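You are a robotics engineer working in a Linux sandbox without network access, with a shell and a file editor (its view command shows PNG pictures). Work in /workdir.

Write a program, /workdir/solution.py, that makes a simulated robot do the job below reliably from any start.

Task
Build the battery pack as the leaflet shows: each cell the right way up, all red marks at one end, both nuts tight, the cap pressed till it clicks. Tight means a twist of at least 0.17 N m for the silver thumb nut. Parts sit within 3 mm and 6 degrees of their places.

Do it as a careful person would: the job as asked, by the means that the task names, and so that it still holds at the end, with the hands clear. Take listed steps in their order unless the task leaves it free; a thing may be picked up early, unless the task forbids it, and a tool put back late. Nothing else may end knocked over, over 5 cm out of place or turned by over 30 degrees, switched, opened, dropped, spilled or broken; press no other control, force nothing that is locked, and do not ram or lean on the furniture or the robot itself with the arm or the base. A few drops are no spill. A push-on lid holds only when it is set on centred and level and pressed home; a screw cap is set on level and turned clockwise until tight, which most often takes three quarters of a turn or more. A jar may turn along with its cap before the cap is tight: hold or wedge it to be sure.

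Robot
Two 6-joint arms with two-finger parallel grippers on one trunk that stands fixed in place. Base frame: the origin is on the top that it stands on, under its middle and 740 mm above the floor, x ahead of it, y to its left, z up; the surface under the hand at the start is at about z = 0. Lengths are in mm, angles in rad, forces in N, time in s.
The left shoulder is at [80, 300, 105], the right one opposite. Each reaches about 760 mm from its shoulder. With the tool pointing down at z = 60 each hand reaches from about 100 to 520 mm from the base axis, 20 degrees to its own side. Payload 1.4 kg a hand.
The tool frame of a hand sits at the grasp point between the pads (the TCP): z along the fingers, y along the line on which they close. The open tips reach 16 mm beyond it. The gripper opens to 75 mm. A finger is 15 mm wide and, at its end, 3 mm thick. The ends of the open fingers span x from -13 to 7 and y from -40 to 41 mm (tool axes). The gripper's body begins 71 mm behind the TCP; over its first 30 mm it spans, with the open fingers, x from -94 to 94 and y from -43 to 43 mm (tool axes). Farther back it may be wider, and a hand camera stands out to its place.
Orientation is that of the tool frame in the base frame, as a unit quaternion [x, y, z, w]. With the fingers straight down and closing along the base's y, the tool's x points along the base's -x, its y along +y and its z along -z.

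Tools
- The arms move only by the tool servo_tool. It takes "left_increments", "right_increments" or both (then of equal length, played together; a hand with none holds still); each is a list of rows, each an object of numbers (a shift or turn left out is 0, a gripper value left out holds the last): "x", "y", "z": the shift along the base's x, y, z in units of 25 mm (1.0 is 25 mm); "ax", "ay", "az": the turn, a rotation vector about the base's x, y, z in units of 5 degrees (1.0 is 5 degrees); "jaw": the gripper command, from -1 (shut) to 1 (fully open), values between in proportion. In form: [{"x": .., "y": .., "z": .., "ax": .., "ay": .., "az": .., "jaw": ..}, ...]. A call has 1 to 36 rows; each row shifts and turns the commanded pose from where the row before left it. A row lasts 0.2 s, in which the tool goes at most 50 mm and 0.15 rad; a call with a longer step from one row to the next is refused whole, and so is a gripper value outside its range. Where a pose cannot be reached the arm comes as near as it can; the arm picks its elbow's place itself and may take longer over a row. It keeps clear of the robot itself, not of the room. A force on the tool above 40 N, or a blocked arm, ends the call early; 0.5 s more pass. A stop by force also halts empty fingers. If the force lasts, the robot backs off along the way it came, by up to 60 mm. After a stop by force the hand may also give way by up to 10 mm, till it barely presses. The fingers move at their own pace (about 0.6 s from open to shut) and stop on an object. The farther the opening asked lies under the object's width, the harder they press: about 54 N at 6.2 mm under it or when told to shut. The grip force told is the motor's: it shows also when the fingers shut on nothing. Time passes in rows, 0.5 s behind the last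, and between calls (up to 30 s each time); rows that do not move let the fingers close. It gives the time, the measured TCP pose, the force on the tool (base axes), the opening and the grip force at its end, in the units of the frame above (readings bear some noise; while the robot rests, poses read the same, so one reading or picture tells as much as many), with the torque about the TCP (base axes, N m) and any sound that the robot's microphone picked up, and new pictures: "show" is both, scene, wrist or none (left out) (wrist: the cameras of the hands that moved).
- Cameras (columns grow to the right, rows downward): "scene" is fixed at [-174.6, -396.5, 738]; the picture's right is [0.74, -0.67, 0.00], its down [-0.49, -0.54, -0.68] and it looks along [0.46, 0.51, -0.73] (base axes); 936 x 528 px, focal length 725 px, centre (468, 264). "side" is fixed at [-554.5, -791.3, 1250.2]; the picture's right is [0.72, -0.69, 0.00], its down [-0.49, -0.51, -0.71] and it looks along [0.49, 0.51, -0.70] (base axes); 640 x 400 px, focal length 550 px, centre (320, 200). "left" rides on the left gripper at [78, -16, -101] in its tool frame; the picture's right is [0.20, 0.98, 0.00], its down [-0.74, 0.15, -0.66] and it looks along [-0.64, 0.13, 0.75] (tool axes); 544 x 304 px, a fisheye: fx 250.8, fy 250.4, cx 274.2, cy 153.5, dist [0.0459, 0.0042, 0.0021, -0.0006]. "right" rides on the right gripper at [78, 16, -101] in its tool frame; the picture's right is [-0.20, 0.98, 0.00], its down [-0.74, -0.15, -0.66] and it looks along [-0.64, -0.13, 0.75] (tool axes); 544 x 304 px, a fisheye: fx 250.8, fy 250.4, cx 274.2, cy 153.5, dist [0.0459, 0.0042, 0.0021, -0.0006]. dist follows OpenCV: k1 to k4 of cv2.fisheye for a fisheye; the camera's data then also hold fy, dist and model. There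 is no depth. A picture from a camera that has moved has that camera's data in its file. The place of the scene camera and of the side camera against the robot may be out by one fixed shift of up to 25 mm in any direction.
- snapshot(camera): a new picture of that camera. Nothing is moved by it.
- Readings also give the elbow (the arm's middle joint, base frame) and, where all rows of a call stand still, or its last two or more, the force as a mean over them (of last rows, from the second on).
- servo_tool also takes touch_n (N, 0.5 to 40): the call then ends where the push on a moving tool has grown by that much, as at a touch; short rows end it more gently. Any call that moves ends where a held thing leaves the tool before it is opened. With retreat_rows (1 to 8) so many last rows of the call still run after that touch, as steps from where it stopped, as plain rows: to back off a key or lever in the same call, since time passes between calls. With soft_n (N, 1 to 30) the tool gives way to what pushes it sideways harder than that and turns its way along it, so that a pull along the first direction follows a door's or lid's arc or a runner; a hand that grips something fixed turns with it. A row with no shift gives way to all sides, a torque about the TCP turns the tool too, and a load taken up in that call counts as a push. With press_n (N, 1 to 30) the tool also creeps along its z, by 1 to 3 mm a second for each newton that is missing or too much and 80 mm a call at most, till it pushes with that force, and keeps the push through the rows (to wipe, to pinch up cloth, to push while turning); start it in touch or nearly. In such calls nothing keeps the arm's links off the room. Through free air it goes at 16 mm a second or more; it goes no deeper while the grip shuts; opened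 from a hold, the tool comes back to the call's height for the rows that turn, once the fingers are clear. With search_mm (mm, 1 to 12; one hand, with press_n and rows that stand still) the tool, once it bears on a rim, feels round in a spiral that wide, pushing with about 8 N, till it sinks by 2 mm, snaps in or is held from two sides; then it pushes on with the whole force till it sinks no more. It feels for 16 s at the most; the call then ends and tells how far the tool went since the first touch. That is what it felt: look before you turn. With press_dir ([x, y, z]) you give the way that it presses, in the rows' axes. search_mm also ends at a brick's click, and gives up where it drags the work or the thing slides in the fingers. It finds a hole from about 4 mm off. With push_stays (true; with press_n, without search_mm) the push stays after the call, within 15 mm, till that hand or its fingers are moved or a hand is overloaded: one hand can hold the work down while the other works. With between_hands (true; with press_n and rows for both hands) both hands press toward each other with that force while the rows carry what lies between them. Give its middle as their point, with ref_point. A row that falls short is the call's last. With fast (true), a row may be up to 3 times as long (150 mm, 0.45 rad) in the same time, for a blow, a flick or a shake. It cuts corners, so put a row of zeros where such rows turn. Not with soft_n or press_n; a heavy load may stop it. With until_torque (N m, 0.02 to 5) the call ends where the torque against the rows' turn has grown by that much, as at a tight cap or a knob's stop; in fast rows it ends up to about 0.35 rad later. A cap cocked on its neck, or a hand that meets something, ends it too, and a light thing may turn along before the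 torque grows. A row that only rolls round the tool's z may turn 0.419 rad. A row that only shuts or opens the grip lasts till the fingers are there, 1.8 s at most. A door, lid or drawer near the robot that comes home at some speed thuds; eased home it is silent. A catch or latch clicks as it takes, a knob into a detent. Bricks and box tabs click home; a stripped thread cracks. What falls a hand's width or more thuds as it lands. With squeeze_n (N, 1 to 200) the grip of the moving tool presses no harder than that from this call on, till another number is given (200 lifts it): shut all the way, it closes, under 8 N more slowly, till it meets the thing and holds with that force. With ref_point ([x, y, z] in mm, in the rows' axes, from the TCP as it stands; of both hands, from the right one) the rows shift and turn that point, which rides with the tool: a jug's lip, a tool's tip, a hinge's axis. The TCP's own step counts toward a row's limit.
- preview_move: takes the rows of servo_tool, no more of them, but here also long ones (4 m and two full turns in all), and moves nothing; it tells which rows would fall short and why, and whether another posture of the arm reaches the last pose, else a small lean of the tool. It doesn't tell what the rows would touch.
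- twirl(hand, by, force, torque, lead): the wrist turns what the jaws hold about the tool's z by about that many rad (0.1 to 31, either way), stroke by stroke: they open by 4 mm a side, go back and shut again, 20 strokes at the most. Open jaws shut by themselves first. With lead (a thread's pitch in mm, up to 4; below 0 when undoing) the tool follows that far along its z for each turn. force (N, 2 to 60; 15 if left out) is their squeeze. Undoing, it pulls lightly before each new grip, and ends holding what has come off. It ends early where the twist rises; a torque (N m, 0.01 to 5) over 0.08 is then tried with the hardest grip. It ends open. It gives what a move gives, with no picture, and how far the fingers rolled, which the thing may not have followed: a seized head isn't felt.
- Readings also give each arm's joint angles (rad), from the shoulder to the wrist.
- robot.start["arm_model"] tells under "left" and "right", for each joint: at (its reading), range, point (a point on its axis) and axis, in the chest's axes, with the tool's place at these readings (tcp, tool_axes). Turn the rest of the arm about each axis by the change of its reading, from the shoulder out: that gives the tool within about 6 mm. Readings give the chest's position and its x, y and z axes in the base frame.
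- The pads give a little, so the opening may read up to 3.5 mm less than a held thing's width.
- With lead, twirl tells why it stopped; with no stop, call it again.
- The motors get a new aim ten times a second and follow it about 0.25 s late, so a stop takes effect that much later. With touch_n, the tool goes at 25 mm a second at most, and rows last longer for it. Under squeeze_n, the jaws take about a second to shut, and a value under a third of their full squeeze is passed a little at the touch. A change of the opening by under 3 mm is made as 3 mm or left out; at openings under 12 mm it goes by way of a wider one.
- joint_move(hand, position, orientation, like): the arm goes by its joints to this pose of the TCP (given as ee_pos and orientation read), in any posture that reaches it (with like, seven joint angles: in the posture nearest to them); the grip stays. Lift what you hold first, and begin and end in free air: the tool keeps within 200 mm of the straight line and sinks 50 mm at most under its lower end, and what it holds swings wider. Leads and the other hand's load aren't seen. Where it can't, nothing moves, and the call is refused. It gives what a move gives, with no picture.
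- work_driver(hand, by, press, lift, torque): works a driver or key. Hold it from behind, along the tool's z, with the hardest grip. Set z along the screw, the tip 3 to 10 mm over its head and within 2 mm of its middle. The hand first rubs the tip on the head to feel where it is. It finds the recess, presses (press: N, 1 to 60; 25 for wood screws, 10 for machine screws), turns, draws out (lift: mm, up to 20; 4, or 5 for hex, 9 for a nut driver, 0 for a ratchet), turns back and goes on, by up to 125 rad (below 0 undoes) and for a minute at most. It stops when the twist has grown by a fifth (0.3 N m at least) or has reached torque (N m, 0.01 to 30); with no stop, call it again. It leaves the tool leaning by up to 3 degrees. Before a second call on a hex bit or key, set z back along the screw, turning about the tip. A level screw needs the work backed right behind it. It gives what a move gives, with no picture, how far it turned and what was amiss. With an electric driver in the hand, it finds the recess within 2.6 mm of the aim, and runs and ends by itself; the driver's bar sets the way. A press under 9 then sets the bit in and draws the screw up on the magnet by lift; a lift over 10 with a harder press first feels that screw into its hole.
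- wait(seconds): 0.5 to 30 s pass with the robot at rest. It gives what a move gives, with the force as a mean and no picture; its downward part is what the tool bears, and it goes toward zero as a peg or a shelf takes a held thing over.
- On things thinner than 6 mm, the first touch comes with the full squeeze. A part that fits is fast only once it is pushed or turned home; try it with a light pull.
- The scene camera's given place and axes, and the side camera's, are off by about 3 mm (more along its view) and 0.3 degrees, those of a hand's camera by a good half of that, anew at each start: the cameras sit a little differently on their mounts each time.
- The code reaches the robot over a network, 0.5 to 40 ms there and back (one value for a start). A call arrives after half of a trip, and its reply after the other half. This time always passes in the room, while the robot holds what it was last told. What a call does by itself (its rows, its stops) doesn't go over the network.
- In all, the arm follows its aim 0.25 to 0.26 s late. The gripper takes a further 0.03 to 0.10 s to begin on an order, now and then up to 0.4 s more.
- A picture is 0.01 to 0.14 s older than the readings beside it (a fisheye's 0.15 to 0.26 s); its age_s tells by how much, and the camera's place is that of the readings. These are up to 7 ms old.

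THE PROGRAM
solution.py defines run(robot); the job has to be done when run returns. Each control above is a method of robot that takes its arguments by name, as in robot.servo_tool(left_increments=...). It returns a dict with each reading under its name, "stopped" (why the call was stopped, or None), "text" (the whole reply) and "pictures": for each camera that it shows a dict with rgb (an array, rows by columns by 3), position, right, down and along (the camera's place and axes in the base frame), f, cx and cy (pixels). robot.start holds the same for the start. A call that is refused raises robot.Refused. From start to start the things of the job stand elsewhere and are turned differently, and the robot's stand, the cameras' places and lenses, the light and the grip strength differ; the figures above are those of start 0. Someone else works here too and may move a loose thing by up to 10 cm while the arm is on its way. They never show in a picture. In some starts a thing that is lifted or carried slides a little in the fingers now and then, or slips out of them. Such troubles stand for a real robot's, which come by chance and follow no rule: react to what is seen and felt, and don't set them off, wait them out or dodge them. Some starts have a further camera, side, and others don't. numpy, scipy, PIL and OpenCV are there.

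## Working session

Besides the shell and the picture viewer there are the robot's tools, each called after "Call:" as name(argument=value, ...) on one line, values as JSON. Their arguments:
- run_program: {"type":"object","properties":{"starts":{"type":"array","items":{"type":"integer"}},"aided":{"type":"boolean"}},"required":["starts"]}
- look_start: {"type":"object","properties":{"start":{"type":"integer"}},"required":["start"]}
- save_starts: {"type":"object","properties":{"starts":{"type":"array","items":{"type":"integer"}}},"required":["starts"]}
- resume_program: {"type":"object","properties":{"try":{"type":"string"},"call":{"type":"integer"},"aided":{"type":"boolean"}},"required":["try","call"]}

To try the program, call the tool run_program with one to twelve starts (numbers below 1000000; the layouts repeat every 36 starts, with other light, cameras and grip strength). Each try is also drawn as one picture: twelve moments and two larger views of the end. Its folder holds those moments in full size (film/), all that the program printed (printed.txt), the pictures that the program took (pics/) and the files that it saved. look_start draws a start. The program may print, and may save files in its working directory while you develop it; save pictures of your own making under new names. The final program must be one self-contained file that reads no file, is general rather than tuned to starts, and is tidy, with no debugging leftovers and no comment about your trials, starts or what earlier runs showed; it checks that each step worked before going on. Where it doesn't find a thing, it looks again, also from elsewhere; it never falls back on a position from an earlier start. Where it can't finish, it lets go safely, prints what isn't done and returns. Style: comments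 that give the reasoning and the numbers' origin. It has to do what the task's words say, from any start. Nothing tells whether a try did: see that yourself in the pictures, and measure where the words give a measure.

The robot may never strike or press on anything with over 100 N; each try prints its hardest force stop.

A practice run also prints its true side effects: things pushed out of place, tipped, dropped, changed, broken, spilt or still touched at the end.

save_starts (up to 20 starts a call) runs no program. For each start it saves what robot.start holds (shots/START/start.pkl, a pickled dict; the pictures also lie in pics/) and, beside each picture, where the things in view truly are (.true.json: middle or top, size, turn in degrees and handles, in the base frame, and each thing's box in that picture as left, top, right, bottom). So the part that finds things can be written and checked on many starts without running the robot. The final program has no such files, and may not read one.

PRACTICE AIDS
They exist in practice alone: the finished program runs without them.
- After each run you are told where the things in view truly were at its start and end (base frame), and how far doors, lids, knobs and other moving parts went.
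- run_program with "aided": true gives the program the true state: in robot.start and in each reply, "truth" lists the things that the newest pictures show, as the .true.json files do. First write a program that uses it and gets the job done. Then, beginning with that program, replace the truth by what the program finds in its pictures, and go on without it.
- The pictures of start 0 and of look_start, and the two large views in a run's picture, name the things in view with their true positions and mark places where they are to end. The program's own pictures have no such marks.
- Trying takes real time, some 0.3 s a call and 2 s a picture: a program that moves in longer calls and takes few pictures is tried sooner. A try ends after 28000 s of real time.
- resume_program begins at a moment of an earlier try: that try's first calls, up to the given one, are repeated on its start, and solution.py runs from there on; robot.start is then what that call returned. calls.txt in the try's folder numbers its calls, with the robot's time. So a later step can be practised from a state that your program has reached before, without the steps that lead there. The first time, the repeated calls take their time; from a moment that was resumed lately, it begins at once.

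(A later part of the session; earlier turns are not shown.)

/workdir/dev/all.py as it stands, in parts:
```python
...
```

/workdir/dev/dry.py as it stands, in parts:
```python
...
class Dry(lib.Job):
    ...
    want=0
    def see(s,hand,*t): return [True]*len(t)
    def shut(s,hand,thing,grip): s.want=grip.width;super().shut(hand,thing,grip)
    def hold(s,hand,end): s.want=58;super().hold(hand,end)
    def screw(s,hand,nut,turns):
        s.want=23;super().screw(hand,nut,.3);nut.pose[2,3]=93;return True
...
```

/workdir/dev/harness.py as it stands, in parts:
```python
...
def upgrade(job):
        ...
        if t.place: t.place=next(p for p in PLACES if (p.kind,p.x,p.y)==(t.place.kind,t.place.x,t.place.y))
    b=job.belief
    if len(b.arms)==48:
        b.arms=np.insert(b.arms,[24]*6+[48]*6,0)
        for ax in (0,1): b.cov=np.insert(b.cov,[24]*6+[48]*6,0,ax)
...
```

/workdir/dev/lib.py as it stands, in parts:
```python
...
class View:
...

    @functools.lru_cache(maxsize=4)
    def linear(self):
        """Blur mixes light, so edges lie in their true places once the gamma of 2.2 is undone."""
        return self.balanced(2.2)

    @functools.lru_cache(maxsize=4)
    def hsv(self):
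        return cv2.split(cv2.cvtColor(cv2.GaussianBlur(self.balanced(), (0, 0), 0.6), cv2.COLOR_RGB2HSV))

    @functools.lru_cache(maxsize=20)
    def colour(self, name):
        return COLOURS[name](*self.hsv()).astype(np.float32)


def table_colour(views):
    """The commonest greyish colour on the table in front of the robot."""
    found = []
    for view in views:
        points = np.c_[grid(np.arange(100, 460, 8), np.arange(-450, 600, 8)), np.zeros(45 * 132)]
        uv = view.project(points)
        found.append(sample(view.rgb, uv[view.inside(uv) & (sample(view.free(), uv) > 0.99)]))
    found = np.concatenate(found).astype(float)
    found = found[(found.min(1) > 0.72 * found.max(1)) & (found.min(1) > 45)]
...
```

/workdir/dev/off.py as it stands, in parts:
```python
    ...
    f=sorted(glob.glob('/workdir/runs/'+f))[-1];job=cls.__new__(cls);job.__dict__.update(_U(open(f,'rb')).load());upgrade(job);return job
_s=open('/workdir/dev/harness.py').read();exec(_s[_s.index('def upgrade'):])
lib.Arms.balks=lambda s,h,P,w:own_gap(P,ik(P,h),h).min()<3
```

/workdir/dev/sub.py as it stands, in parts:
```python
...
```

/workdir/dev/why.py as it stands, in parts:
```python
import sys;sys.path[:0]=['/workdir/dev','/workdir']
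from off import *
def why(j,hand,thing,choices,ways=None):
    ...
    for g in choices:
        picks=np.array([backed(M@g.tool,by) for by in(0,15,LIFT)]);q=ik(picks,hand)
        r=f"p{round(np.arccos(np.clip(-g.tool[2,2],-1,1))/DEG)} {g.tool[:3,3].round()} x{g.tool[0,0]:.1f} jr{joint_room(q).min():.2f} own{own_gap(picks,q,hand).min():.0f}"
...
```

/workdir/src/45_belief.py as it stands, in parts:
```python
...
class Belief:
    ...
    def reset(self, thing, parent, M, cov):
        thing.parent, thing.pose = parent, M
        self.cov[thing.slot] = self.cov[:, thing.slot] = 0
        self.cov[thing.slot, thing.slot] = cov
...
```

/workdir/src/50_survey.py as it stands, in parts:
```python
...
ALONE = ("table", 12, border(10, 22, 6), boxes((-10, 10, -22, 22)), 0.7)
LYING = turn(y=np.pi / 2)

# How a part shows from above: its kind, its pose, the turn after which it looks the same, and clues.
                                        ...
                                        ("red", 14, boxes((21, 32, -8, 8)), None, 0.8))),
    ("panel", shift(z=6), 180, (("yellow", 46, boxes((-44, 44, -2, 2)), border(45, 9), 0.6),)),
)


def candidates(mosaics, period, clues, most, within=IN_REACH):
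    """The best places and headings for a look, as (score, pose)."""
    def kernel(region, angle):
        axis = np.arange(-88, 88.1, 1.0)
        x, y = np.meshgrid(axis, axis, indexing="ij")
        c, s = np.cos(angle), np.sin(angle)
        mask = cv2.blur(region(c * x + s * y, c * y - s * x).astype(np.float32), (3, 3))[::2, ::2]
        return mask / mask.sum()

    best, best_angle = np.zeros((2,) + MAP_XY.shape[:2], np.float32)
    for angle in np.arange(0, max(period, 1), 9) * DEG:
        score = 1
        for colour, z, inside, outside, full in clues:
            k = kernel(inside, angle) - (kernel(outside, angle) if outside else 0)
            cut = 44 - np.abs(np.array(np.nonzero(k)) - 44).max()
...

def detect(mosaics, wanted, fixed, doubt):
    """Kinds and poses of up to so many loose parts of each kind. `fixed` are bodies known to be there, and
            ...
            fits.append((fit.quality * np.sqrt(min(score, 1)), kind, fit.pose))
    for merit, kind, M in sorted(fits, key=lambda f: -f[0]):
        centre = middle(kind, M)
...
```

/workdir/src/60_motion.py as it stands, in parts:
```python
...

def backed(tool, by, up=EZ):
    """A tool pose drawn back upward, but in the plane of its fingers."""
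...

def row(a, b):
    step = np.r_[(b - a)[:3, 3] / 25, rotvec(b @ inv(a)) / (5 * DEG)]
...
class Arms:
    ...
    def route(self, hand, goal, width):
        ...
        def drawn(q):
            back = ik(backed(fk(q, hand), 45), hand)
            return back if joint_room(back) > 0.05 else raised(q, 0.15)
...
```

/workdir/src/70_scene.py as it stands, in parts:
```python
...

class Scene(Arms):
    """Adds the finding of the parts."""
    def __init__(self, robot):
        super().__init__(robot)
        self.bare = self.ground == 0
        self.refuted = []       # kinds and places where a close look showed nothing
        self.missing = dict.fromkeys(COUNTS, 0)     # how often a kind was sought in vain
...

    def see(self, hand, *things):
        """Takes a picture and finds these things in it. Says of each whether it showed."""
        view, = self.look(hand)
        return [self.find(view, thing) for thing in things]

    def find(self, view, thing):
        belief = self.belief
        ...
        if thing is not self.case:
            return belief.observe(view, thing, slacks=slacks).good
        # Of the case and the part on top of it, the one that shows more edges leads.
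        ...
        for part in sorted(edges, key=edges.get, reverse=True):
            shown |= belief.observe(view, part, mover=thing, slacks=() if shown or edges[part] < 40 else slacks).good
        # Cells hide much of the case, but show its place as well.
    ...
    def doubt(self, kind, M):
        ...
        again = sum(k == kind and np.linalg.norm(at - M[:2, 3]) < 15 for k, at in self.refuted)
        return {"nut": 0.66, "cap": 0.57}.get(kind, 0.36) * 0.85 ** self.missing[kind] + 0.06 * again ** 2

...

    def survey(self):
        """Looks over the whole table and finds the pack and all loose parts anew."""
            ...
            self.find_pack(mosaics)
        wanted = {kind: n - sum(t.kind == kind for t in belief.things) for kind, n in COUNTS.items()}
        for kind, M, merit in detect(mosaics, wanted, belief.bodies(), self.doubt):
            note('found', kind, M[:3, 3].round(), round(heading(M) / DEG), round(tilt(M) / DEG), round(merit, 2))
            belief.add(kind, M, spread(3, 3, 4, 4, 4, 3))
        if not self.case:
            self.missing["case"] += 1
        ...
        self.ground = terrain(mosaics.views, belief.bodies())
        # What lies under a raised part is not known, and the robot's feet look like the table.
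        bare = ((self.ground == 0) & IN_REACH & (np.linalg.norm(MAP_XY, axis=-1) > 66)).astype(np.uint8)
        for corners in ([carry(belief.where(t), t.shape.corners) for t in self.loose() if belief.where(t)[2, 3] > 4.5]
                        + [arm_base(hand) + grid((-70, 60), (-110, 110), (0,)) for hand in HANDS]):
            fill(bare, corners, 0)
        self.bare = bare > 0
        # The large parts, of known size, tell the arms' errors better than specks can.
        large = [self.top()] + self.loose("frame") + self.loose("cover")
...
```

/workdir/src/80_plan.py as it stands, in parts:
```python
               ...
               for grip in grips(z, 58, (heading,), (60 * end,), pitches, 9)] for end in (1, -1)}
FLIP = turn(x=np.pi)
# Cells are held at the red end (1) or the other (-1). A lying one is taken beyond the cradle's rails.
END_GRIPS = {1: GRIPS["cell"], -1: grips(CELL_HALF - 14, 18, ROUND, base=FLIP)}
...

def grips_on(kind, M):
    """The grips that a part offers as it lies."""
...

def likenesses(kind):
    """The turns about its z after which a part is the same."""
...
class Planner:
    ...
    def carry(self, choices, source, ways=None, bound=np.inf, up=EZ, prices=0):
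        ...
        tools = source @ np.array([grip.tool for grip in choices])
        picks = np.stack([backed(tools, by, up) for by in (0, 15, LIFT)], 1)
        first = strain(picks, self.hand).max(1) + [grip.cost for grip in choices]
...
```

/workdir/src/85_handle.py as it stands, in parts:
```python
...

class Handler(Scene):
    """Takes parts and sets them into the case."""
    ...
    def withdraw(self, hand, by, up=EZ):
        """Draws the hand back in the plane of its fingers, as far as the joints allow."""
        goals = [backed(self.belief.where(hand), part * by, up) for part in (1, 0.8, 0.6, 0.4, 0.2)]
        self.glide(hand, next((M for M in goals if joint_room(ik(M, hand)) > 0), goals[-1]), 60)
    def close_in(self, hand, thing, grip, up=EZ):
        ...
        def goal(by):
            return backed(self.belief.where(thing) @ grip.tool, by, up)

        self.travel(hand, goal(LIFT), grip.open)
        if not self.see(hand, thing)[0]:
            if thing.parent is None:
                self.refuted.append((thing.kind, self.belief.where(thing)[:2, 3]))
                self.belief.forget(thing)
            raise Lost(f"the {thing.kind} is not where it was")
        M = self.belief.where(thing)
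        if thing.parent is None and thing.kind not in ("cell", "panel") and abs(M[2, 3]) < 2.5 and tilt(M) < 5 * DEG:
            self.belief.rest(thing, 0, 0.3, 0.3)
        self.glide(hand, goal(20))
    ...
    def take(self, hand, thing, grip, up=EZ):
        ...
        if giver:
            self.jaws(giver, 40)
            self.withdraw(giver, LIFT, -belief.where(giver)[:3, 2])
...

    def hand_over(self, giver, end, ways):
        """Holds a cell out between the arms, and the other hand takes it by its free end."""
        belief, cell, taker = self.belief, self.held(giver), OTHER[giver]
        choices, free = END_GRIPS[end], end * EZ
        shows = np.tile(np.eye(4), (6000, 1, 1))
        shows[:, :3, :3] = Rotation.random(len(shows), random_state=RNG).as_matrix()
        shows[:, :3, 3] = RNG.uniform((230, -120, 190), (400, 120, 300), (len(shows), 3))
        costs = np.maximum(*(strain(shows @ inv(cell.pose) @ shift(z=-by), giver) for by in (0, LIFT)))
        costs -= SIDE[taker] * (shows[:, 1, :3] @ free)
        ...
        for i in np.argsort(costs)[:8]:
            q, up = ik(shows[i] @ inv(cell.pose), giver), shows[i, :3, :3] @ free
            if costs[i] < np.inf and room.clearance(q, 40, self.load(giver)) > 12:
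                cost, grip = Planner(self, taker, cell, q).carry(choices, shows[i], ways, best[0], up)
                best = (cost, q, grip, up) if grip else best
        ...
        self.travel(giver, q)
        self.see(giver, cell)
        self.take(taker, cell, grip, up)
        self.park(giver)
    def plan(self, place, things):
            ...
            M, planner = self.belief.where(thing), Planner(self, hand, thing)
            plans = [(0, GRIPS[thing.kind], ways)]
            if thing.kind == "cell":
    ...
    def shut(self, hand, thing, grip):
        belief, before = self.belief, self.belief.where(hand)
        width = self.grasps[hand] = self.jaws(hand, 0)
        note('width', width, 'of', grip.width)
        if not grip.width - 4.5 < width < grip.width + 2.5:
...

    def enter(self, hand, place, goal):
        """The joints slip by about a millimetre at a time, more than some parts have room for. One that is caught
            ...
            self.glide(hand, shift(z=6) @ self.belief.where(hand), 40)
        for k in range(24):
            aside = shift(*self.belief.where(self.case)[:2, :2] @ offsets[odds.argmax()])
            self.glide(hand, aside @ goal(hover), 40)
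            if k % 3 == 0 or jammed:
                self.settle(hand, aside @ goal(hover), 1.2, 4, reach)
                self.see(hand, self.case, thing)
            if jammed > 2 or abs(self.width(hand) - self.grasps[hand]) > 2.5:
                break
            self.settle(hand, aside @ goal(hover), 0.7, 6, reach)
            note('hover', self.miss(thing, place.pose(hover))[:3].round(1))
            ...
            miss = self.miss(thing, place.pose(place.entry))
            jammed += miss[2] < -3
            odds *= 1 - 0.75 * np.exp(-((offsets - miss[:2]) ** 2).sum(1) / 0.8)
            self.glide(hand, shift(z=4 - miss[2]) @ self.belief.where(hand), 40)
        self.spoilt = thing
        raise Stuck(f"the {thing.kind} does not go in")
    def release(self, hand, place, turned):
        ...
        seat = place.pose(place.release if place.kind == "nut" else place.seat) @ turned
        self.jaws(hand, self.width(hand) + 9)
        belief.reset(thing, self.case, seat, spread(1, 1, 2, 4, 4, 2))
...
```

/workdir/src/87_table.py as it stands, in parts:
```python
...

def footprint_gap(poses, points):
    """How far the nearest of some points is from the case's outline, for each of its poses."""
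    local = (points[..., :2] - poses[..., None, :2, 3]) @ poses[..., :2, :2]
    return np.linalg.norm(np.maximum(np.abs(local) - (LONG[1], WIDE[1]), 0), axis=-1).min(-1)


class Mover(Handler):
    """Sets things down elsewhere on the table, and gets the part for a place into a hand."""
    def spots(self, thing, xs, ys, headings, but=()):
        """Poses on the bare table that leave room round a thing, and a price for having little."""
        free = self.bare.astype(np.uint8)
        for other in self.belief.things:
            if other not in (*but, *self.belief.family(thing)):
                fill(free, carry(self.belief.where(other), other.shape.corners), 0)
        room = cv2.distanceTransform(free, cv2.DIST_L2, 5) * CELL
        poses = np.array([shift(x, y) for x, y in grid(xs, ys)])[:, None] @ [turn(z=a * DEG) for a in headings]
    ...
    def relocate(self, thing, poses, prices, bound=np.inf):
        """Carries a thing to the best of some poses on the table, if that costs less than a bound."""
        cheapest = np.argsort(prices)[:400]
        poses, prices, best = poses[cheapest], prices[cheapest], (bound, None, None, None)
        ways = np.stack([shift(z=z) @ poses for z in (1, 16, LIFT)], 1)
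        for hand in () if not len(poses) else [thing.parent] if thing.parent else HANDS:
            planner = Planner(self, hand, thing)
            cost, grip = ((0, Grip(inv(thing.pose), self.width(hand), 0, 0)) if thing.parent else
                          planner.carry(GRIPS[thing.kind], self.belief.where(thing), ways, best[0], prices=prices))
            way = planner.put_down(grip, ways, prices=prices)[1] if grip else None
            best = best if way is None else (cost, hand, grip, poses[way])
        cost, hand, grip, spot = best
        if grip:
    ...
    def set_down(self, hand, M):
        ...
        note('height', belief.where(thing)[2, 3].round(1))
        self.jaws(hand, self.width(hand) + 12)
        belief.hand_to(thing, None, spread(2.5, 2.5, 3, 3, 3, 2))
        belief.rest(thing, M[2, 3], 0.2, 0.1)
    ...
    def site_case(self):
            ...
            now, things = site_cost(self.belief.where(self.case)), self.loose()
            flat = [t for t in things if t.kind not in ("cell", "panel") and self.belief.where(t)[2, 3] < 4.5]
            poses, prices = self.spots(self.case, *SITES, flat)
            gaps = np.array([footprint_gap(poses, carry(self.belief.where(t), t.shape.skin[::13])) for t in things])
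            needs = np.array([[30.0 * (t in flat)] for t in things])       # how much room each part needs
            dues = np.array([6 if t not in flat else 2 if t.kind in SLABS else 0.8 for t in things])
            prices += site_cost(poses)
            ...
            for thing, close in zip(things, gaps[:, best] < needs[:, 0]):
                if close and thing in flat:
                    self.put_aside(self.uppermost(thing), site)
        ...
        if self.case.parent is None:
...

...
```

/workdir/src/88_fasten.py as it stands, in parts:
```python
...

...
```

```bash
cd /workdir && f() { awk -v a="STEP $2 " -v b="STEP $3 " 'index($0,a){p=1} index($0,b){p=0} p' runs/042_start$1/trace.txt | grep -v "cell q\|preview" | sed 's/attempt>//;s/fit>//;s/bring>//;s/fetch>//' | cut -c1-135; }; f 12 12 13 | sed -n '1,26p'; echo; f 22 12 13 | sed -n '8,30p'; echo; f 13 17 18 | sed -n '1,28p'
```

```text
   # STEP 12 put in the frame at x 0, y 0 of the case
   # plan frame right 1.76 pitch 8 [ 4. -0. 16.]
340 t565.7 take>close_in>travel n14  r[296.3, -302.1, 68.0] F[2, 0, 1] w75.1  
341 t566.4 take>close_in>see>look n1 {'show': 'wrist'} r[296.2, -302.0, 67.9] F[0, 1, 0] w75.1  
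   # fit122 r frame q0.86 n133 ok d[0.5, 0.7, -1.9] [0.4, -0.3, -0.0] sd[1.3, 0.9, 1.0]
342 t567.4 take>close_in>glide n2  r[294.9, -302.1, 45.0] F[1, 1, 0] w75.1  
343 t568.1 take>close_in>see>look n1 {'show': 'wrist'} r[295.0, -302.1, 45.0] F[0, 0, 0] w75.1  
   # fit123 r frame q0.84 n143 ok d[-0.6, 0.3, -1.1] [0.4, 0.0, 0.1] sd[0.9, 0.4, 0.7]
344 t569.3 take>close_in>glide n3  r[296.0, -301.2, 28.5] F[0, -1, 2] w75.1  
345 t570.0 take>close_in>settle n1  r[294.4, -300.8, 25.1] F[-2, 0, 0] w75.1  
   # grip miss [-0.  -0.1 -0.8]
346 t571.7 take>shut>jaws n2  r[294.7, -300.8, 25.1] F[1, 0, 1] w57.0  
   # width 57.0 of 58
347 t573.0 take>withdraw>glide n4  r[293.8, -301.8, 64.7] F[0, 0, -2] w57.0  
348 t573.7 take>see>look n1 {'show': 'wrist'} r[293.8, -301.8, 64.6] F[0, 0, -2] w57.0  
   # fit124 r frame q0.84 n137 ok d[-0.4, -0.0, -1.6] [0.7, 0.1, -0.1] sd[1.0, 0.3, 0.8]
349 t579.1 insert>approach>travel n22  r[310.1, -15.3, 138.3] F[-2, -3, -2] w57.0  
350 t579.9 insert>approach>see>look n1 {'show': 'wrist'} r[310.3, -15.3, 138.2] F[0, -2, -1] w57.0  
   # fit125 r case q0.37 n20 BAD d[0.2, -0.5, -0.1] [-0.1, -0.0, 0.0] sd[1.2, 1.3, 1.1]
   # fit134 r frame q0.47 n137 ok d[-0.4, 0.0, -0.4] [0.2, 0.2, -0.0] sd[0.4, 0.2, 0.5]
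351 t582.1 insert>approach>travel n4  r[249.1, -30.5, 130.3] F[0, 1, 1] w49.7  
352 t582.8 insert>enter>glide n1  r[248.6, -32.1, 127.0] F[0, 0, 1] w49.7  
353 t583.5 insert>enter>settle n1  r[247.2, -31.7, 125.8] F[0, -1, -1] w49.7  
354 t584.3 insert>enter>see>look n1 {'show': 'wrist'} r[247.2, -31.7, 125.8] F[0, -1, 0] w49.7  
   # fit135 r case q0.00 n0 BAD d[0.0, 0.0, 0.0] [0.0, 0.0, 0.0] sd[1.2, 1.1, 1.1]
   # fit144 r frame q0.69 n129 ok d[-0.4, -0.2, -6.5] [-0.8, -0.9, 0.2] sd[0.4, 0.2, 0.5]

   # fit162 r frame q0.79 n143 ok d[-0.3, -0.9, -0.5] [0.0, -0.0, -0.2] sd[0.8, 0.6, 0.9]
463 t720.3 take>close_in>glide n3  r[418.3, -67.2, 25.5] F[0, 0, 1] w75.0  
464 t721.0 take>close_in>settle n1  r[417.9, -66.3, 20.9] F[-4, -2, 0] w75.0  
465 t721.7 take>close_in>settle n1  r[418.6, -67.1, 18.2] F[4, 4, 0] w75.0  
466 t722.4 take>close_in>settle n1  r[418.0, -66.6, 17.9] F[-1, 0, 0] w75.0  
   # grip miss [ 0.6 -0.2  0.7]
467 t724.1 take>shut>jaws n2  r[417.5, -66.4, 18.1] F[-1, 0, 1] w57.0  
   # width 57.0 of 58
468 t725.4 take>withdraw>glide n4  r[416.0, -69.5, 56.8] F[-5, -4, -3] w57.0  
469 t726.1 take>see>look n1 {'show': 'wrist'} r[415.7, -69.1, 57.0] F[-1, 0, -2] w57.0  
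   # fit163 r frame q0.69 n140 ok d[0.6, 0.1, 0.1] [0.1, -0.2, -0.0] sd[0.9, 0.3, 1.0]
470 t728.2 insert>approach>travel n7  r[305.1, -39.9, 138.2] F[4, 3, 2] w57.0  
471 t729.0 insert>approach>see>look n1 {'show': 'wrist'} r[305.3, -39.9, 138.0] F[2, 1, 0] w57.0  
   # fit164 r case q0.57 n20 ok d[0.3, 0.5, 0.1] [0.0, -0.0, 0.0] sd[1.3, 1.2, 1.0]
   # fit173 r frame q0.48 n139 BAD d[0.1, -0.0, -3.9] [-0.3, 0.8, 0.1] sd[0.4, 0.2, 0.5]
472 t730.6 insert>approach>travel n4  r[239.1, -39.0, 130.8] F[1, 0, -2] w57.0  
473 t731.4 insert>enter>glide n1  r[238.3, -39.8, 127.0] F[1, 1, 0] w57.0  
474 t732.1 insert>enter>settle n1  r[237.9, -38.0, 126.9] F[1, 0, -1] w57.0  
475 t732.8 insert>enter>settle n1  r[238.2, -38.0, 125.7] F[0, -1, -1] w57.0  
476 t733.5 insert>enter>see>look n1 {'show': 'wrist'} r[238.2, -38.0, 125.8] F[0, 0, 0] w57.0  
   # fit174 r case q0.00 n0 BAD d[0.0, 0.0, 0.0] [0.0, 0.0, 0.0] sd[1.2, 1.0, 1.0]
   # fit183 r frame q0.65 n139 ok d[-0.0, -0.0, -4.0] [-0.5, 0.9, 0.1] sd[0.5, 0.2, 0.6]
477 t734.4 insert>enter>settle n1  r[239.1, -37.7, 127.4] F[1, 1, 0] w57.0  

   # STEP 17 put in the cover at x 0, y 0 of the case
   # plan cover right 2.12 pitch 8 [ 4. -0. 18.]
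636 t876.7 take>close_in>travel n14  r[463.7, -143.0, 72.4] F[2, 1, 0] w74.9  
637 t877.4 take>close_in>see>look n1 {'show': 'wrist'} r[463.6, -142.9, 72.4] F[2, 1, 0] w74.9  
   # fit245 r cover q0.88 n134 ok d[0.7, 0.5, 0.6] [0.2, -0.0, -0.0] sd[1.3, 1.2, 1.5]
638 t878.4 take>close_in>glide n2  r[465.0, -142.6, 54.9] F[0, 1, 0] w74.9  
639 t879.2 take>close_in>see>look n1 {'show': 'wrist'} r[464.6, -142.7, 54.6] F[0, 0, 1] w74.9  
   # fit246 r cover q0.85 n141 ok d[0.2, -0.0, -0.2] [-0.0, -0.0, -0.0] sd[0.7, 0.8, 0.9]
640 t880.3 take>close_in>glide n3  r[464.6, -142.7, 39.6] F[2, 0, 2] w74.9  
641 t881.1 take>close_in>settle n1  r[464.5, -142.5, 35.8] F[5, 2, 1] w74.9  
642 t881.8 take>close_in>settle n1  r[464.2, -143.0, 34.6] F[0, 0, 0] w74.9  
   # grip miss [-0.2 -0.2 -0.3]
643 t883.5 take>shut>jaws n2  r[463.4, -143.3, 33.8] F[1, 0, 0] w57.1  
   # width 57.1 of 58
644 t885.3 take>withdraw>glide n4  r[461.9, -143.9, 72.5] F[0, 0, 0] w0.0 stopped in row 4 (right hand): the held thing left the tool; 
   # FAILED the cover slipped from the fingers
645 t886.4 back_off>jaws n2  r[461.8, -143.7, 72.6] F[1, 0, 0] w12.0  
646 t887.8 back_off>withdraw>glide n4  r[461.4, -144.9, 117.0] F[-3, 0, -2] w12.0  
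647 t892.6 back_off>park>travel n20  r[278.2, -355.9, 241.5] F[0, 2, 2] w12.0  
648 t894.5 survey>look_round>travel n6  l[400.1, 299.5, 220.7] F[-3, 0, -4] w41.8  
649 t896.3 survey>look_round>travel n6  r[403.1, -299.2, 222.8] F[-3, 0, -4] w12.0  
650 t901.3 survey>look_round>both n22  l[404.9, 176.3, 237.5] F[0, -1, 1] w0.0 r[422.7, -421.5, 240.1] F[0, 0, 0] w0.0  
651 t902.0 survey>look_round>look n1 {'show': 'wrist'} l[404.9, 176.3, 237.5] F[0, 1, 0] w0.0 r[422.7, -421.6, 240.1] F[0, -1, 0] w0.0 
652 t903.8 survey>look_round>both n6  l[338.8, 286.1, 233.0] F[1, 1, 0] w0.0 r[353.1, -305.1, 234.0] F[2, 1, 0] w0.0  
653 t904.5 survey>look_round>look n1 {'show': 'wrist'} l[338.9, 286.0, 232.9] F[1, 2, 1] w0.0 r[353.2, -305.2, 234.0] F[1, 1, 0] w0.0  
654 t906.7 survey>look_round>both n8  l[370.8, 495.8, 239.6] F[-3, -7, -4] w0.0 r[378.5, -91.8, 239.6] F[-2, -4, -3] w0.0  
655 t907.4 survey>look_round>look n1 {'show': 'wrist'} l[370.9, 495.8, 239.8] F[0, -1, -1] w0.0 r[378.6, -91.9, 239.7] F[0, -1, -2] w0.
656 t911.4 survey>look_round>both n17  l[231.1, 78.0, 233.7] F[0, 0, 0] w0.0 r[245.7, -526.3, 233.1] F[4, 1, 2] w0.0  
```

```bash
cd /workdir && cat > dev/slides.py <<'EOF'
import pickle,glob,sys,re,numpy as np
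for run in sorted(glob.glob(f'/workdir/runs/{sys.argv[1]}_start*')):
    out=[];step=0;last='';held=None;n=0
    for l in open(run+'/trace.txt').read().split('\n'):
        if 'STEP' in l: step=l.split()[2]
        if l[:1].isdigit() and 'preview' not in l: last=l
        if '# plan' in l or '# relocate' in l: held=re.match(r'\s+# \w+ (.*?) (left|right)',l)[1];n=0
        if 'slipped' in l: out.append(f'SLIP@{step}')
        m=re.match(r'\s+# fit(\d+) (\w) (.*) q([\d.]+) n(\d+) (\w+) d(\[.*?\]) (\[.*?\]) sd(\[.*\])',l)
        if m and m[3]==held and 'close_in' not in last and 'release' not in last and float(m[4])>.4 and int(m[5])>14:
            d=np.array(eval(m[7]));r=np.array(eval(m[8]));n+=1
            if np.abs(d).max()>2.6 or np.abs(r).max()>4: out.append(f"{step}:{m[3]}#{n} {m[7]} {m[8]} q{m[4]}")
    print(run[-7:],*out,sep=' | ')
EOF
./py dev/slides.py 042 | cut -c1-700
```

```text
start12 | 1:case#3 [1.4, -3.3, 0.8] [-0.5, 0.1, -0.1] q0.78 | 12:frame#3 [-0.4, -0.2, -6.5] [-0.8, -0.9, 0.2] q0.69
start13 | 3:panel#2 [-3.6, -0.1, -3.9] [-0.3, 5.7, -0.2] q0.55 | SLIP@17
start14
start15 | 3:panel#1 [0.9, 0.2, 3.4] [0.5, -0.1, -0.4] q0.55
start16 | 16:case#3 [-5.7, -5.6, -1.1] [-0.0, 0.2, -0.1] q0.48 | 16:board#3 [0.0, 4.5, 0.8] [-0.1, -0.2, -0.2] q0.82
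start17 | 2:panel#1 [1.3, -0.1, 3.5] [0.4, -0.4, 0.0] q0.54
start18 | 15:black plate#1 [-0.5, 0.0, 0.3] [-0.4, 4.8, 0.3] q0.85 | 16:board#3 [0.7, 1.1, -3.3] [0.5, -0.1, 0.1] q0.75
start19 | 1:cap#3 [-2.3, 3.1, -2.0] [-0.0, 0.1, -1.5] q0.74 | 1:nut#3 [-1.6, 4.2, -7.2] [0.6, -0.0, 0.0] q0.84 | 1:case#3 [-2.9, 1.2, -1.7] [0.5, 0.1, -0.0] q0.87
start20 | 1:case#3 [0.3, 0.7, 3.3] [-0.4, -0.5, 0.6] q0.80 | 2:panel#1 [-0.8, -0.2, 3.4] [-0.5, -1.5, -0.6] q0.75
start21 | 1:nut#3 [-0.5, 1.2, -3.0] [-0.1, 0.2, 0.0] q0.82
start22 | 1:nut#3 [0.5, 1.1, -4.1] [0.4, 0.0, 0.0] q0.79 | 12:frame#2 [0.1, -0.0, -3.9] [-0.3, 0.8, 0.1] q0.48 | 12:frame#3 [-0.0, -0.0, -4.0] [-0.5, 0.9, 0.1] q0.65
start23
```

```bash
cd /workdir && cp -r src src_042 && cat > /tmp/e1.py <<'EOF'
import sys;sys.path.insert(0,'/workdir/dev')
from sub import *
sub('45_belief.py',("thing.parent, thing.pose = parent, M\n        self.cov[thing.slot] = self","thing.parent, thing.pose = parent, exp(log(M))      # rounding errors must not pile up\n        self.cov[thing.slot] = self"))
cut('60_motion.py','def backed(','def row(','''def backed(tool, by, hand, up=EZ):
    """Tool poses drawn back upward, but in the plane of their fingers. Far out, the wrist comes to its stop as
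    the hand rises; there the fingers tip outward, which eases the wrist by nearly twice that angle."""
    y, out = tool[..., :3, 1], tool.copy()
    out[..., :3, 3] += by * unit(up - (y @ up)[..., None] * y)
    q = np.nan_to_num(ik(out, hand)).reshape(-1, 6)
    tip = 0.6 * ramp(by, 5, 15) * np.maximum(q[:, 3:4] - Q_HIGH[3] + 0.14, 0)
    tips = Rotation.from_rotvec(tip * np.c_[np.sin(q[:, 0]), -np.cos(q[:, 0]), 0 * tip]).as_matrix()
    out[..., :3, :3] = tips.reshape(y.shape + (3,)) @ out[..., :3, :3]
    return out


''')
sub('60_motion.py',("backed(fk(q, hand), 45)","backed(fk(q, hand), 45, hand)"))
sub('80_plan.py',("backed(tools, by, up)","backed(tools, by, self.hand, up)"))
cut('80_plan.py','def grips_on(','def likenesses','''@functools.lru_cache
def fallen_grips(kind, axis, sign):
    """Grips across the outline of a part that lies with another side up: this axis of its own."""
    base = pose(np.roll(np.eye(3), -axis - 1, 1) * (1, sign, sign))
    corners = carry(inv(base), SHAPES[kind].corners)
    low, high = corners.min(0), corners.max(0)
    size, base, out = high - low, base @ shift(*(low + high)[:2] / 2), []
    for k in np.nonzero(size[:2] < 60)[0]:
        out += grips(max(high[2] - 8, low[2] - 2), size[k], ACROSS, (0, 26, -26)[:3 if size[1 - k] > 60 else 1],
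                     base=base @ turn(z=(1 - k) * np.pi / 2))
    return out


def grips_on(kind, M):
    """The grips that a part offers as it lies."""
    if kind == "cell":
        return SIDE_GRIPS[1] + SIDE_GRIPS[-1] if abs(M[2, 2]) < 0.7 else END_GRIPS[np.sign(M[2, 2])]
    axis = np.abs(M[2, :3]).argmax()
    return GRIPS[kind] if M[2, 2] > 0.7 else fallen_grips(kind, axis, np.sign(M[2, axis]))


''')
sub('85_handle.py',
("backed(self.belief.where(hand), part * by, up)","backed(self.belief.where(hand), part * by, hand, up)"),
("backed(self.belief.where(thing) @ grip.tool, by, up)","backed(self.belief.where(thing) @ grip.tool, by, hand, up)"),
("""        if not self.see(hand, thing)[0]:
            if thing.parent is None:
                self.refuted.append((thing.kind, self.belief.where(thing)[:2, 3]))
                self.belief.forget(thing)
            raise Lost(f"the {thing.kind} is not where it was")
""","""        if not self.see(hand, thing)[0]:
            self.glide(hand, goal(30))
            if not self.see(hand, thing, need=0.34)[0]:     # a glare lowers a fit to this; bare table gives 0 to 0.2
                if thing.parent is None:
                    self.refuted.append((thing.kind, self.belief.where(thing)[:2, 3]))
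                    self.belief.forget(thing)
                raise Lost(f"the {thing.kind} is not where it was")
"""),
("self.jaws(giver, 40)","self.jaws(giver, self.grasps[giver] + 22)"),
('''    def hand_over(self, giver, end, ways):
        """Holds a cell out between the arms, and the other hand takes it by its free end."""
        belief, cell, taker = self.belief, self.held(giver), OTHER[giver]
        choices, free = END_GRIPS[end], end * EZ
''','''    def hand_over(self, giver, end, ways):
        """Holds a part out between the arms, and the other hand takes it by its top (1) or its other end (-1)."""
        thing, taker, free = self.held(giver), OTHER[giver], end * EZ
        choices = END_GRIPS[end] if thing.kind == "cell" else GRIPS[thing.kind]
'''),
("inv(cell.pose) @ shift(z=-by)","inv(thing.pose) @ shift(z=-by)"),
("ik(shows[i] @ inv(cell.pose), giver)","ik(shows[i] @ inv(thing.pose), giver)"),
("room.clearance(q, 40, self.load(giver))","room.clearance(q, self.width(giver) + 22, self.load(giver))"),
("Planner(self, taker, cell, q)","Planner(self, taker, thing, q)"),
("""        self.see(giver, cell)
        self.take(taker, cell, grip, up)""","""        self.see(giver, thing)
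        self.take(taker, thing, grip, up)"""),
("plans = [(0, GRIPS[thing.kind], ways)]","plans = [(0, grips_on(thing.kind, M), ways if M[2, 2] > 0.7 else None)]"),
("""        width = self.grasps[hand] = self.jaws(hand, 0)
""","""        edgewise = thing.kind == "panel" and grip.width > 10       # it would buckle under the full squeeze
        width = self.grasps[hand] = self.jaws(hand, 0, squeeze_n=6 if edgewise else 200)
"""),
("self.jaws(hand, self.width(hand) + 9)","self.jaws(hand, self.grasps[hand] + 9)"),
)
cut('85_handle.py','    def enter(','        for k in range(24):','''    def feel_rim(self, hand, place, goal):
        """Sight cannot tell a shallow hole from its rim, so the part is first set on the rim on purpose.
        A nut's place is surest across the pads, and the others' rims are broadest across the case."""
        belief, thing = self.belief, self.held(hand)
        across = belief.where(hand if place.kind == "nut" else self.case)[:2, 1]
        for by, depth in ((5, 4), (-5, 4), (5, 8)):
            self.glide(hand, shift(*by * across) @ goal(place.entry + 4), 40)
            self.see(hand, self.case, thing)
            self.settle(hand, shift(*by * across) @ goal(place.entry + 4), 1.2, 3, 0)
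            touched = not self.lower(hand, place, place.entry - depth, 0)
            if touched:
                belief.touch(thing, self.case, place.entry - FLEX)
                note('touch', self.miss(thing, place.pose(place.entry))[:3].round(1))
            self.glide(hand, shift(z=6 if touched else depth + 4) @ belief.where(hand), 40)
            if touched:
                return
        raise Stuck(f"the {thing.kind} touches nothing at its place")

    def enter(self, hand, place, goal):
        """The joints slip by about a millimetre at a time, more than some parts have room for. One that is caught
        on a rim is lifted and tried again, each time where the hole is likeliest after the tries so far."""
        thing, hover = self.held(hand), place.entry + 4
        reach = 0 if place.kind in ("cell", "nut") else thing.shape.corners[:, :2].max()
        offsets = grid(*[np.arange(-4, 4.1, 0.25)] * 2)
        odds, jammed, shallow = 1 / (2 + (offsets ** 2).sum(1)) ** 2, 0, place.entry - place.seat < 11
        if shallow:
            self.feel_rim(hand, place, goal)
''')
sub('85_handle.py',
("""            if k % 3 == 0 or jammed:
                self.settle(hand, aside @ goal(hover), 1.2, 4, reach)
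                self.see(hand, self.case, thing)
            if jammed > 2 or abs(self.width(hand) - self.grasps[hand]) > 2.5:
                break
""","""            shifted = abs(self.width(hand) - self.grasps[hand]) > 2.5
            if k % 3 == 0 or jammed or shifted:
                self.settle(hand, aside @ goal(hover), 1.2, 4, reach)
                if not self.see(hand, self.case, thing)[1] and shifted or jammed > 2:
                    break
"""),
("""            jammed += miss[2] < -3
""","""            jammed += miss[2] < -3
            if shallow and miss[2] > 1.2:       # nothing stands above the rim, so the first touch was too low
                self.belief.touch(thing, self.case, place.entry - FLEX)
"""),
("self.glide(hand, shift(z=4 - miss[2]) @","self.glide(hand, shift(z=max(4 - miss[2], 3)) @"),
("class Handler(Scene):",'''FLEX = 0.4          # mm that the links give under a light push, unseen by the motors


class Handler(Scene):'''),
)
sub('70_scene.py',
("def see(self, hand, *things):","def see(self, hand, *things, need=0.45):"),
("self.find(view, thing) for thing in things]","self.find(view, thing, need) for thing in things]"),
("def find(self, view, thing):","def find(self, view, thing, need):"),
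("belief.observe(view, thing, slacks=slacks).good","belief.observe(view, thing, need, slacks=slacks).good"),
("belief.observe(view, part, mover=thing, slacks=() if shown or edges[part] < 40 else slacks)","belief.observe(view, part, need, thing, () if shown or edges[part] < 40 else slacks)"),
("* 0.85 ** self.missing[kind] +","* 0.88 ** min(self.missing[kind], 3) +"),
("""        wanted = {kind: n - sum(t.kind == kind for t in belief.things) for kind, n in COUNTS.items()}
        for kind, M, merit in detect(mosaics, wanted, belief.bodies(), self.doubt):
            note('found', kind, M[:3, 3].round(), round(heading(M) / DEG), round(tilt(M) / DEG), round(merit, 2))
            belief.add(kind, M, spread(3, 3, 4, 4, 4, 3))
""","""        self.add_parts(mosaics, COUNTS, LOOKS)
        sought = [kind for kind in COUNTS if self.missing[kind] and kind != "case"]
        if sought and self.case:        # a part that does not show may have fallen over, or onto the pack
            on_pack = footprint_gap(belief.where(self.case), MAP_XY[..., None, :]) < 10
            level = max(carry(belief.where(t), t.shape.solids[0].corners)[:, 2].max() for t in belief.family(self.case))
            self.add_parts(mosaics, sought, FALLEN, askew=True)
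            self.add_parts(mosaics, sought, lifted(LOOKS + FALLEN, level), on_pack, True)
"""),
('''    def survey(self):''','''    def add_parts(self, mosaics, kinds, looks, within=IN_REACH, askew=False):
        wanted = {kind: COUNTS[kind] - sum(t.kind == kind for t in self.belief.things) for kind in kinds}
        for kind, M, merit in detect(mosaics, wanted, self.belief.bodies(), self.doubt, looks, within, askew):
            note('found', kind, M[:3, 3].round(), round(heading(M) / DEG), round(tilt(M) / DEG), round(merit, 2))
            self.belief.add(kind, M, spread(3, 3, 4, 4, 4, 3))

    def survey(self):'''),
)
cut('87_table.py','def footprint_gap','class Mover','')
sub('70_scene.py',("class Scene(Arms):",'''def footprint_gap(poses, points):
    """How far the nearest of some points is from the case's outline, for each of its poses."""
    local = (points[..., :2] - poses[..., None, :2, 3]) @ poses[..., :2, :2]
    return np.linalg.norm(np.maximum(np.abs(local) - (LONG[1], WIDE[1]), 0), axis=-1).min(-1)


class Scene(Arms):'''))
cut('50_survey.py','def detect(','    for merit, kind, M in sorted','''def detect(mosaics, wanted, fixed, doubt, looks, within, askew):
    """Kinds and poses of up to so many loose parts of each kind. `fixed` are bodies known to be there, and
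    `doubt` tells how good a fit has to be for a kind at a pose."""
    fits, found, bodies = [], [], list(fixed)
    for kind, rest, period, clues in looks:
        for score, M in candidates(mosaics, period, clues, wanted[kind] + 5, within) if wanted.get(kind) else ():
            slab = SHAPES[kind].solids[0].radius > 60       # these may lie aslant on other things
            prior = spread(3, 3, 4, 12, 12, 9) if askew else spread(3, 3, 5, 7, 5, 5) if slab else spread(2, 2, 3, 4, 4, 5)
            fit = Fit(best_views(mosaics.views, M, 4), SHAPES[kind], M @ rest, prior, fixed, 1.2)
            fits.append((fit.quality * np.sqrt(min(score, 1)) - 0.12 * askew, kind, fit.pose))
''')
sub('50_survey.py',
("LYING = turn(y=np.pi / 2)\n","LYING, FLIP = turn(y=np.pi / 2), turn(x=np.pi)\n"),
("""border(45, 9), 0.6),)),
)
""","""border(45, 9), 0.6),)),
)
# The same for parts that have fallen over. A plate on its side leans on its flange, by 15 degrees.
FALLEN = (("panel", shift(0, 25, 1) @ turn(x=np.pi / 2), 180, (("yellow", 2, boxes((-44, 44, -24, 24)), None, 1),)),
          ("board", shift(z=6) @ FLIP, 360, (("green", 8, SLAB, border(70, 29), 0.8),)),
          ("frame", shift(z=10) @ FLIP, 180, LOOKS[3][3]),
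          ("cover", shift(z=14) @ FLIP, 360, (("dark", 14, SLAB, border(70, 29), 0.4),)))
for plate, half, body in (("red plate", 10, "red"), ("blue plate", 22, "blue"), ("black plate", 10, "black")):
    FALLEN += ((plate, shift(z=12) @ FLIP, 180, (("copper", 12, boxes((-half, half, -22, 22)), border(half, 22), 0.8),)),
               (plate, shift(-5, 0, half) @ turn(y=105 * DEG), 360,
                ((body, 2 * half - 4, boxes((-1, 7, -16, 16)), border(6, 22), 0.6),
                 ("copper", 2 * half - 2, boxes((-6, -2, -22, 22)), boxes((1, 7, -16, 16)), 0.3))))


def lifted(looks, by):
    return [(kind, shift(z=by) @ rest, period, [(colour, z + by, *more) for colour, z, *more in clues if colour != "table"])
            for kind, rest, period, clues in looks]
"""))
sub('80_plan.py',("FLIP = turn(x=np.pi)\n",""))
sub('87_table.py',
("""        cheapest = np.argsort(prices)[:400]
        poses, prices, best = poses[cheapest], prices[cheapest], (bound, None, None, None)
        ways = np.stack([shift(z=z) @ poses for z in (1, 16, LIFT)], 1)
        for hand in () if not len(poses) else [thing.parent] if thing.parent else HANDS:
            planner = Planner(self, hand, thing)
            cost, grip = ((0, Grip(inv(thing.pose), self.width(hand), 0, 0)) if thing.parent else
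                          planner.carry(GRIPS[thing.kind], self.belief.where(thing), ways, best[0], prices=prices))
            way = planner.put_down(grip, ways, prices=prices)[1] if grip else None
            best = best if way is None else (cost, hand, grip, poses[way])
""","""        best = bound, None, None, None
        for hand in () if not len(poses) else [thing.parent] if thing.parent else HANDS:
            planner, M = Planner(self, hand, thing), self.belief.where(thing)
            cost, grip = 0, Grip(inv(thing.pose), self.width(hand), 0, 0)
            far = np.linalg.norm(poses[:, :2, 3] - arm_base(hand)[:2], axis=1)
            few = np.argsort(prices + (strain(poses @ grip.tool, hand) if thing.parent else 20 * ramp(far, 440, 520)))[:400]
            ways = np.stack([shift(z=z) @ poses[few] for z in (1, 16, LIFT)], 1)
            if not thing.parent:
                cost, grip = planner.carry(grips_on(thing.kind, M), M, ways, best[0], prices=prices[few])
            way = planner.put_down(grip, ways, prices=prices[few])[1] if grip else None
            best = best if way is None else (cost, hand, grip, poses[few[way]])
"""),
("self.jaws(hand, self.width(hand) + 12)\n        belief.hand_to","self.jaws(hand, self.grasps[hand] + 12)\n        belief.hand_to"),
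("""                self.missing[kind] += 1
""","""                self.missing[kind] += 1
            if self.missing[kind] > 4:
                raise Stuck(f"no {kind} is to be seen")
"""),
("""            elif not self.put_aside(thing):
""","""            elif thing.pose[2, 2] > -0.6:       # it was found fallen over, and is not held from above
                self.hand_over(hand, 1, None)
            elif not self.put_aside(thing):
"""),
)
cut('88_fasten.py','    def turners(','    def screw(','')
sub('88_fasten.py',
("""        hand, holder = self.turners(place)
        self.park(hand)
""","""        if self.failures > 1:       # the table is nearly bare by now, so there may be a better site
            self.site_case()
        hand, holder = HANDS if self.belief.where(self.case)[1, 0] * place.x > 0 else HANDS[::-1]
        self.park(hand)
"""),
('''        """Screws a nut down until it is tight, or else to within a millimetre or two of the cover."""''',
'''        """The hand on a nut's side screws it down until it is tight, or else to within a millimetre or two
        of the cover."""'''))
sub('/workdir/dev/dry.py',("def see(s,hand,*t):","def see(s,hand,*t,**k):"))
sub('/workdir/dev/why.py',("backed(M@g.tool,by)","backed(M@g.tool,by,hand)"))
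EOF
./py /tmp/e1.py && python3 build.py dev/harness.py dev/xrun.py dev/all.py && cat > /tmp/t1.py <<'EOF'
import sys;sys.path[:0]=['/workdir/dev','/workdir']
from off import *
from why import why
np.set_printoptions(precision=2,suppress=True,linewidth=170)
for s in (16,20,23):
    j=load(f'042_start{s}/keep/*_s3.pkl');c=j.plan(PLACES[1],j.loose('panel'));print(s,'panel',c[0],c[1],j.belief.where(j.loose('panel')[0])[:3,3])
for s in range(12,24):
    j=load(f'042_start{s}/keep/*_s2.pkl');b=j.belief;b.things=[j.case];M=b.where(j.case);out=[]
    for place in PLACES[-3:-1]:
        hand,holder=HANDS if M[1,0]*place.x>0 else HANDS[::-1]
        c=Planner(j,holder,j.case).carry(HOLDS[-np.sign(place.x)],M)[0]
        T=np.array([M@place.pose(95)@turn(z=a*DEG)@NUT_GRIP.tool for a in range(0,360,4)]);q=ik(T,hand)
        out.append((hand,round(c,1),int((joint_room(q)>.1).sum()*4)))
    print(s,M[:2,3].round(),round(heading(M)/DEG),round(float(site_cost(M)),1),out)
EOF
./py /tmp/t1.py
```

```text
2487 lines
16 panel 1.5984681575571802 left [470.01 285.38  -0.26]
20 panel 1.4480248697150562 left [475.84 229.19  -1.29]
23 panel 0.8109685710527939 left [458.15 282.03   1.88]
12 [248. -25.] -75 0.0 [('left', np.float64(4.2), 240), ('right', np.float64(4.5), 240)]
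13 [250.  39.] -105 0.3 [('left', np.float64(4.2), 240), ('right', np.float64(4.2), 240)]
14 [303. -12.] -90 2.3 [('left', np.float64(4.2), 236), ('right', np.float64(4.2), 240)]
15 [296.   1.] -75 1.4 [('left', np.float64(4.2), 236), ('right', np.float64(4.2), 236)]
16 [298.  96.] -88 12.8 [('left', np.float64(4.2), 240), ('right', np.float64(4.2), 48)]
17 [249. -85.] -75 7.1 [('left', np.float64(4.2), 216), ('right', np.float64(4.2), 244)]
18 [285. -11.] -90 0.2 [('left', np.float64(4.2), 240), ('right', np.float64(4.2), 236)]
19 [238.  33.] 90 0.0 [('right', np.float64(4.2), 240), ('left', np.float64(4.2), 240)]
20 [167. -68.] -89 6.9 [('left', np.float64(4.2), 240), ('right', np.float64(4.2), 248)]
21 [249. -39.] -90 0.4 [('left', np.float64(4.2), 240), ('right', np.float64(4.2), 240)]
22 [237. -39.] 90 0.0 [('right', np.float64(4.5), 240), ('left', np.float64(4.4), 236)]
23 [260.  37.] -105 0.6 [('left', np.float64(4.2), 240), ('right', np.float64(4.2), 240)]
```

```bash
cd /workdir && cat > /tmp/e2.py <<'EOF'
import sys;sys.path.insert(0,'/workdir/dev')
from sub import *
sub('70_scene.py',
("""        # What lies under a raised part is not known, and the robot's feet look like the table.
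        bare = ((self.ground == 0) & IN_REACH & (np.linalg.norm(MAP_XY, axis=-1) > 66)).astype(np.uint8)
        for corners in ([carry(belief.where(t), t.shape.corners) for t in self.loose() if belief.where(t)[2, 3] > 4.5]
                        + [arm_base(hand) + grid((-70, 60), (-110, 110), (0,)) for hand in HANDS]):
            fill(bare, corners, 0)
        self.bare = bare > 0
""","""        self.bare = ((self.ground == 0) & IN_REACH & (np.linalg.norm(MAP_XY, axis=-1) > 66)).astype(np.uint8)
        for hand in HANDS:      # the robot's feet look like the table
            fill(self.bare, arm_base(hand) + grid((-70, 60), (-110, 110), (0,)), 0)
        self.raised = {t: carry(belief.where(t), t.shape.corners) for t in self.loose() if belief.where(t)[2, 3] > 4.5}
"""),
("        self.bare = self.ground == 0\n","        self.bare = np.zeros(self.ground.shape, np.uint8)\n        self.raised = {}        # outlines of parts that lay on something unseen\n"))
sub('87_table.py',
("""        free = self.bare.astype(np.uint8)
        for other in self.belief.things:
            if other not in (*but, *self.belief.family(thing)):
                fill(free, carry(self.belief.where(other), other.shape.corners), 0)
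""","""        free, own = self.bare.copy(), self.belief.family(thing)
        outlines = [(t, carry(self.belief.where(t), t.shape.corners)) for t in self.belief.things if t not in own]
        for other, corners in outlines + list(self.raised.items()):
            if other not in but:
                fill(free, corners, 0)
"""),
("""            flat = [t for t in things if t.kind not in ("cell", "panel") and self.belief.where(t)[2, 3] < 4.5]
""","""            flat = [t for t in things if t.kind not in ("cell", "panel")]
"""),
("2 if t.kind in SLABS else 0.8 for t in things])","3.5 if t in self.raised else 2 if t.kind in SLABS else 0.8\n                             for t in things])"),
("""                if close and thing in flat:
                    self.put_aside(self.uppermost(thing), site)
""","""                upper = self.uppermost(thing)
                if close and thing in flat and self.put_aside(upper, site) and upper in self.raised:
                    self.survey()
                    return self.site_case()
"""),
("""            heights = {t: middle(t.kind, self.belief.where(t))[2] - t.shape.solids[0].centre[2]
                       for t in self.loose() if t.kind in SLABS}
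            raised = sorted((t for t in heights if heights[t] > 3), key=lambda t: t.kind != "cover")
""","""            raised = sorted((t for t in self.raised if t.kind in SLABS), key=lambda t: t.kind != "cover")
"""))
sub('70_scene.py',("if belief.where(t)[2, 3] > 4.5}","\n                       if middle(t.kind, belief.where(t))[2] > t.shape.solids[0].centre[2] + 4}"),("for t in self.loose() \n","for t in self.loose()\n"))
sub('/workdir/dev/harness.py',("    b=job.belief\n","    b=job.belief\n    if not hasattr(job,'raised'): job.raised={};job.bare=job.bare.astype(np.uint8)\n"))
EOF
./py /tmp/e2.py && python3 build.py dev/harness.py dev/xrun.py dev/all.py && grep -n "raised" src/70_scene.py && grep -h "found \(frame\|board\|cover\)" runs/042_start*/trace.txt | awk '{print $3, $(NF-3), $(NF-1)}' | sed 's/\.\]//' | sort | uniq -c | sort -k2,2 -k3,3n | awk '{printf "%s:%s/%s×%s ", $2,$3,$4,$1}'; echo /workdir/runs/042_start22/keep/0585_s14.pkl > resume.txt
```

```text
2489 lines
27:        self.raised = {}        # outlines of parts that lay on something unseen
155:        self.raised = {t: carry(belief.where(t), t.shape.corners) for t in self.loose()
board:-8/1×1 board:-4/0×1 board:-2/8×1 board:1/2×1 board:1/7×3 board:1/8×10 board:2/2×1 board:2/1×3 board:2/8×8 board:3/2×1 board:3/8×1 board:3/1×2 board:4/8×1 board:6/1×1 board:6/3×1 board:7/1×1 board:7/2×1 board:8/10×1 board:9/2×1 board:10/11×1 board:10/12×1 board:10/10×2 board:10/2×3 board:11/1×1 board:11/2×1 board:12/1×1 board:12/10×1 board:14/2×1 board:15/2×1 cover:-4/6×1 cover:-4/2×2 cover:-4/1×9 cover:-3/1×4 cover:-3/2×5 cover:-2/2×1 cover:-1/1×1 cover:-1/9×1 cover:0/12×1 cover:1/7×1 cover:2/1×1 cover:2/8×1 cover:3/12×1 cover:3/7×1 cover:4/11×1 cover:4/14×1 cover:4/6×2 cover:5/1×1 cover:5/7×1 cover:5/9×1 cover:6/1×1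 cover:7/6×1 cover:7/8×5 cover:8/1×1 cover:10/0×1 cover:10/10×1 cover:10/1×2 cover:11/1×1 cover:11/15×1 cover:12/1×1 cover:13/11×2 frame:1/1×1 frame:2/1×1 frame:2/11×1 frame:3/3×2 frame:5/6×1 frame:5/9×1 frame:6/11×1 frame:6/2×2 frame:7/10×1 frame:7/3×1 frame:7/4×1 frame:7/11×4 frame:8/11×1 frame:8/2×1 frame:8/3×1 frame:9/6×1 frame:10/10×1 frame:11/11×1 
```

```bash
cd /workdir && cat > /tmp/e3.py <<'EOF'
import sys;sys.path.insert(0,'/workdir/dev')
from sub import *
cut('70_scene.py',"        self.raised = {t: carry","        # The large parts","""        outlines = {t: carry(belief.where(t), t.shape.corners) for t in self.loose() if t.kind in SLABS}
        self.raised = {t: at for t, at in outlines.items() if (at - t.shape.corners)[:, 2].max() > 6}
""")
sub('87_table.py',("sorted((t for t in self.raised if t.kind in SLABS), key","sorted(self.raised, key"))
EOF
./py /tmp/e3.py && python3 build.py dev/harness.py dev/xrun.py dev/all.py && (timeout 500 ./py dev/dry.py 042_start16 | cut -c1-1500 & timeout 500 ./py dev/dry.py 042_start20 | cut -c1-1500; wait)
```

```text
2489 linesTraceback (most recent call last):
Traceback (most recent call last):
  File "/workdir/dev/dry.py", line 45, in <module>
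    try: j.attempt(*d)
         ~~~~~~~~~^^^^
  File "/workdir/dev/lib.py", line 2457, in attempt
    return deed(*arguments)
  File "/workdir/dev/lib.py", line 2380, in run_down
    nut = next(t for t in self.seated() if t.place is place)
StopIteration
  File "/workdir/dev/dry.py", line 45, in <module>
    try: j.attempt(*d)
         ~~~~~~~~~^^^^
  File "/workdir/dev/lib.py", line 2457, in attempt
    return deed(*arguments)
  File "/workdir/dev/lib.py", line 2380, in run_down
    nut = next(t for t in self.seated() if t.place is place)
StopIteration
```

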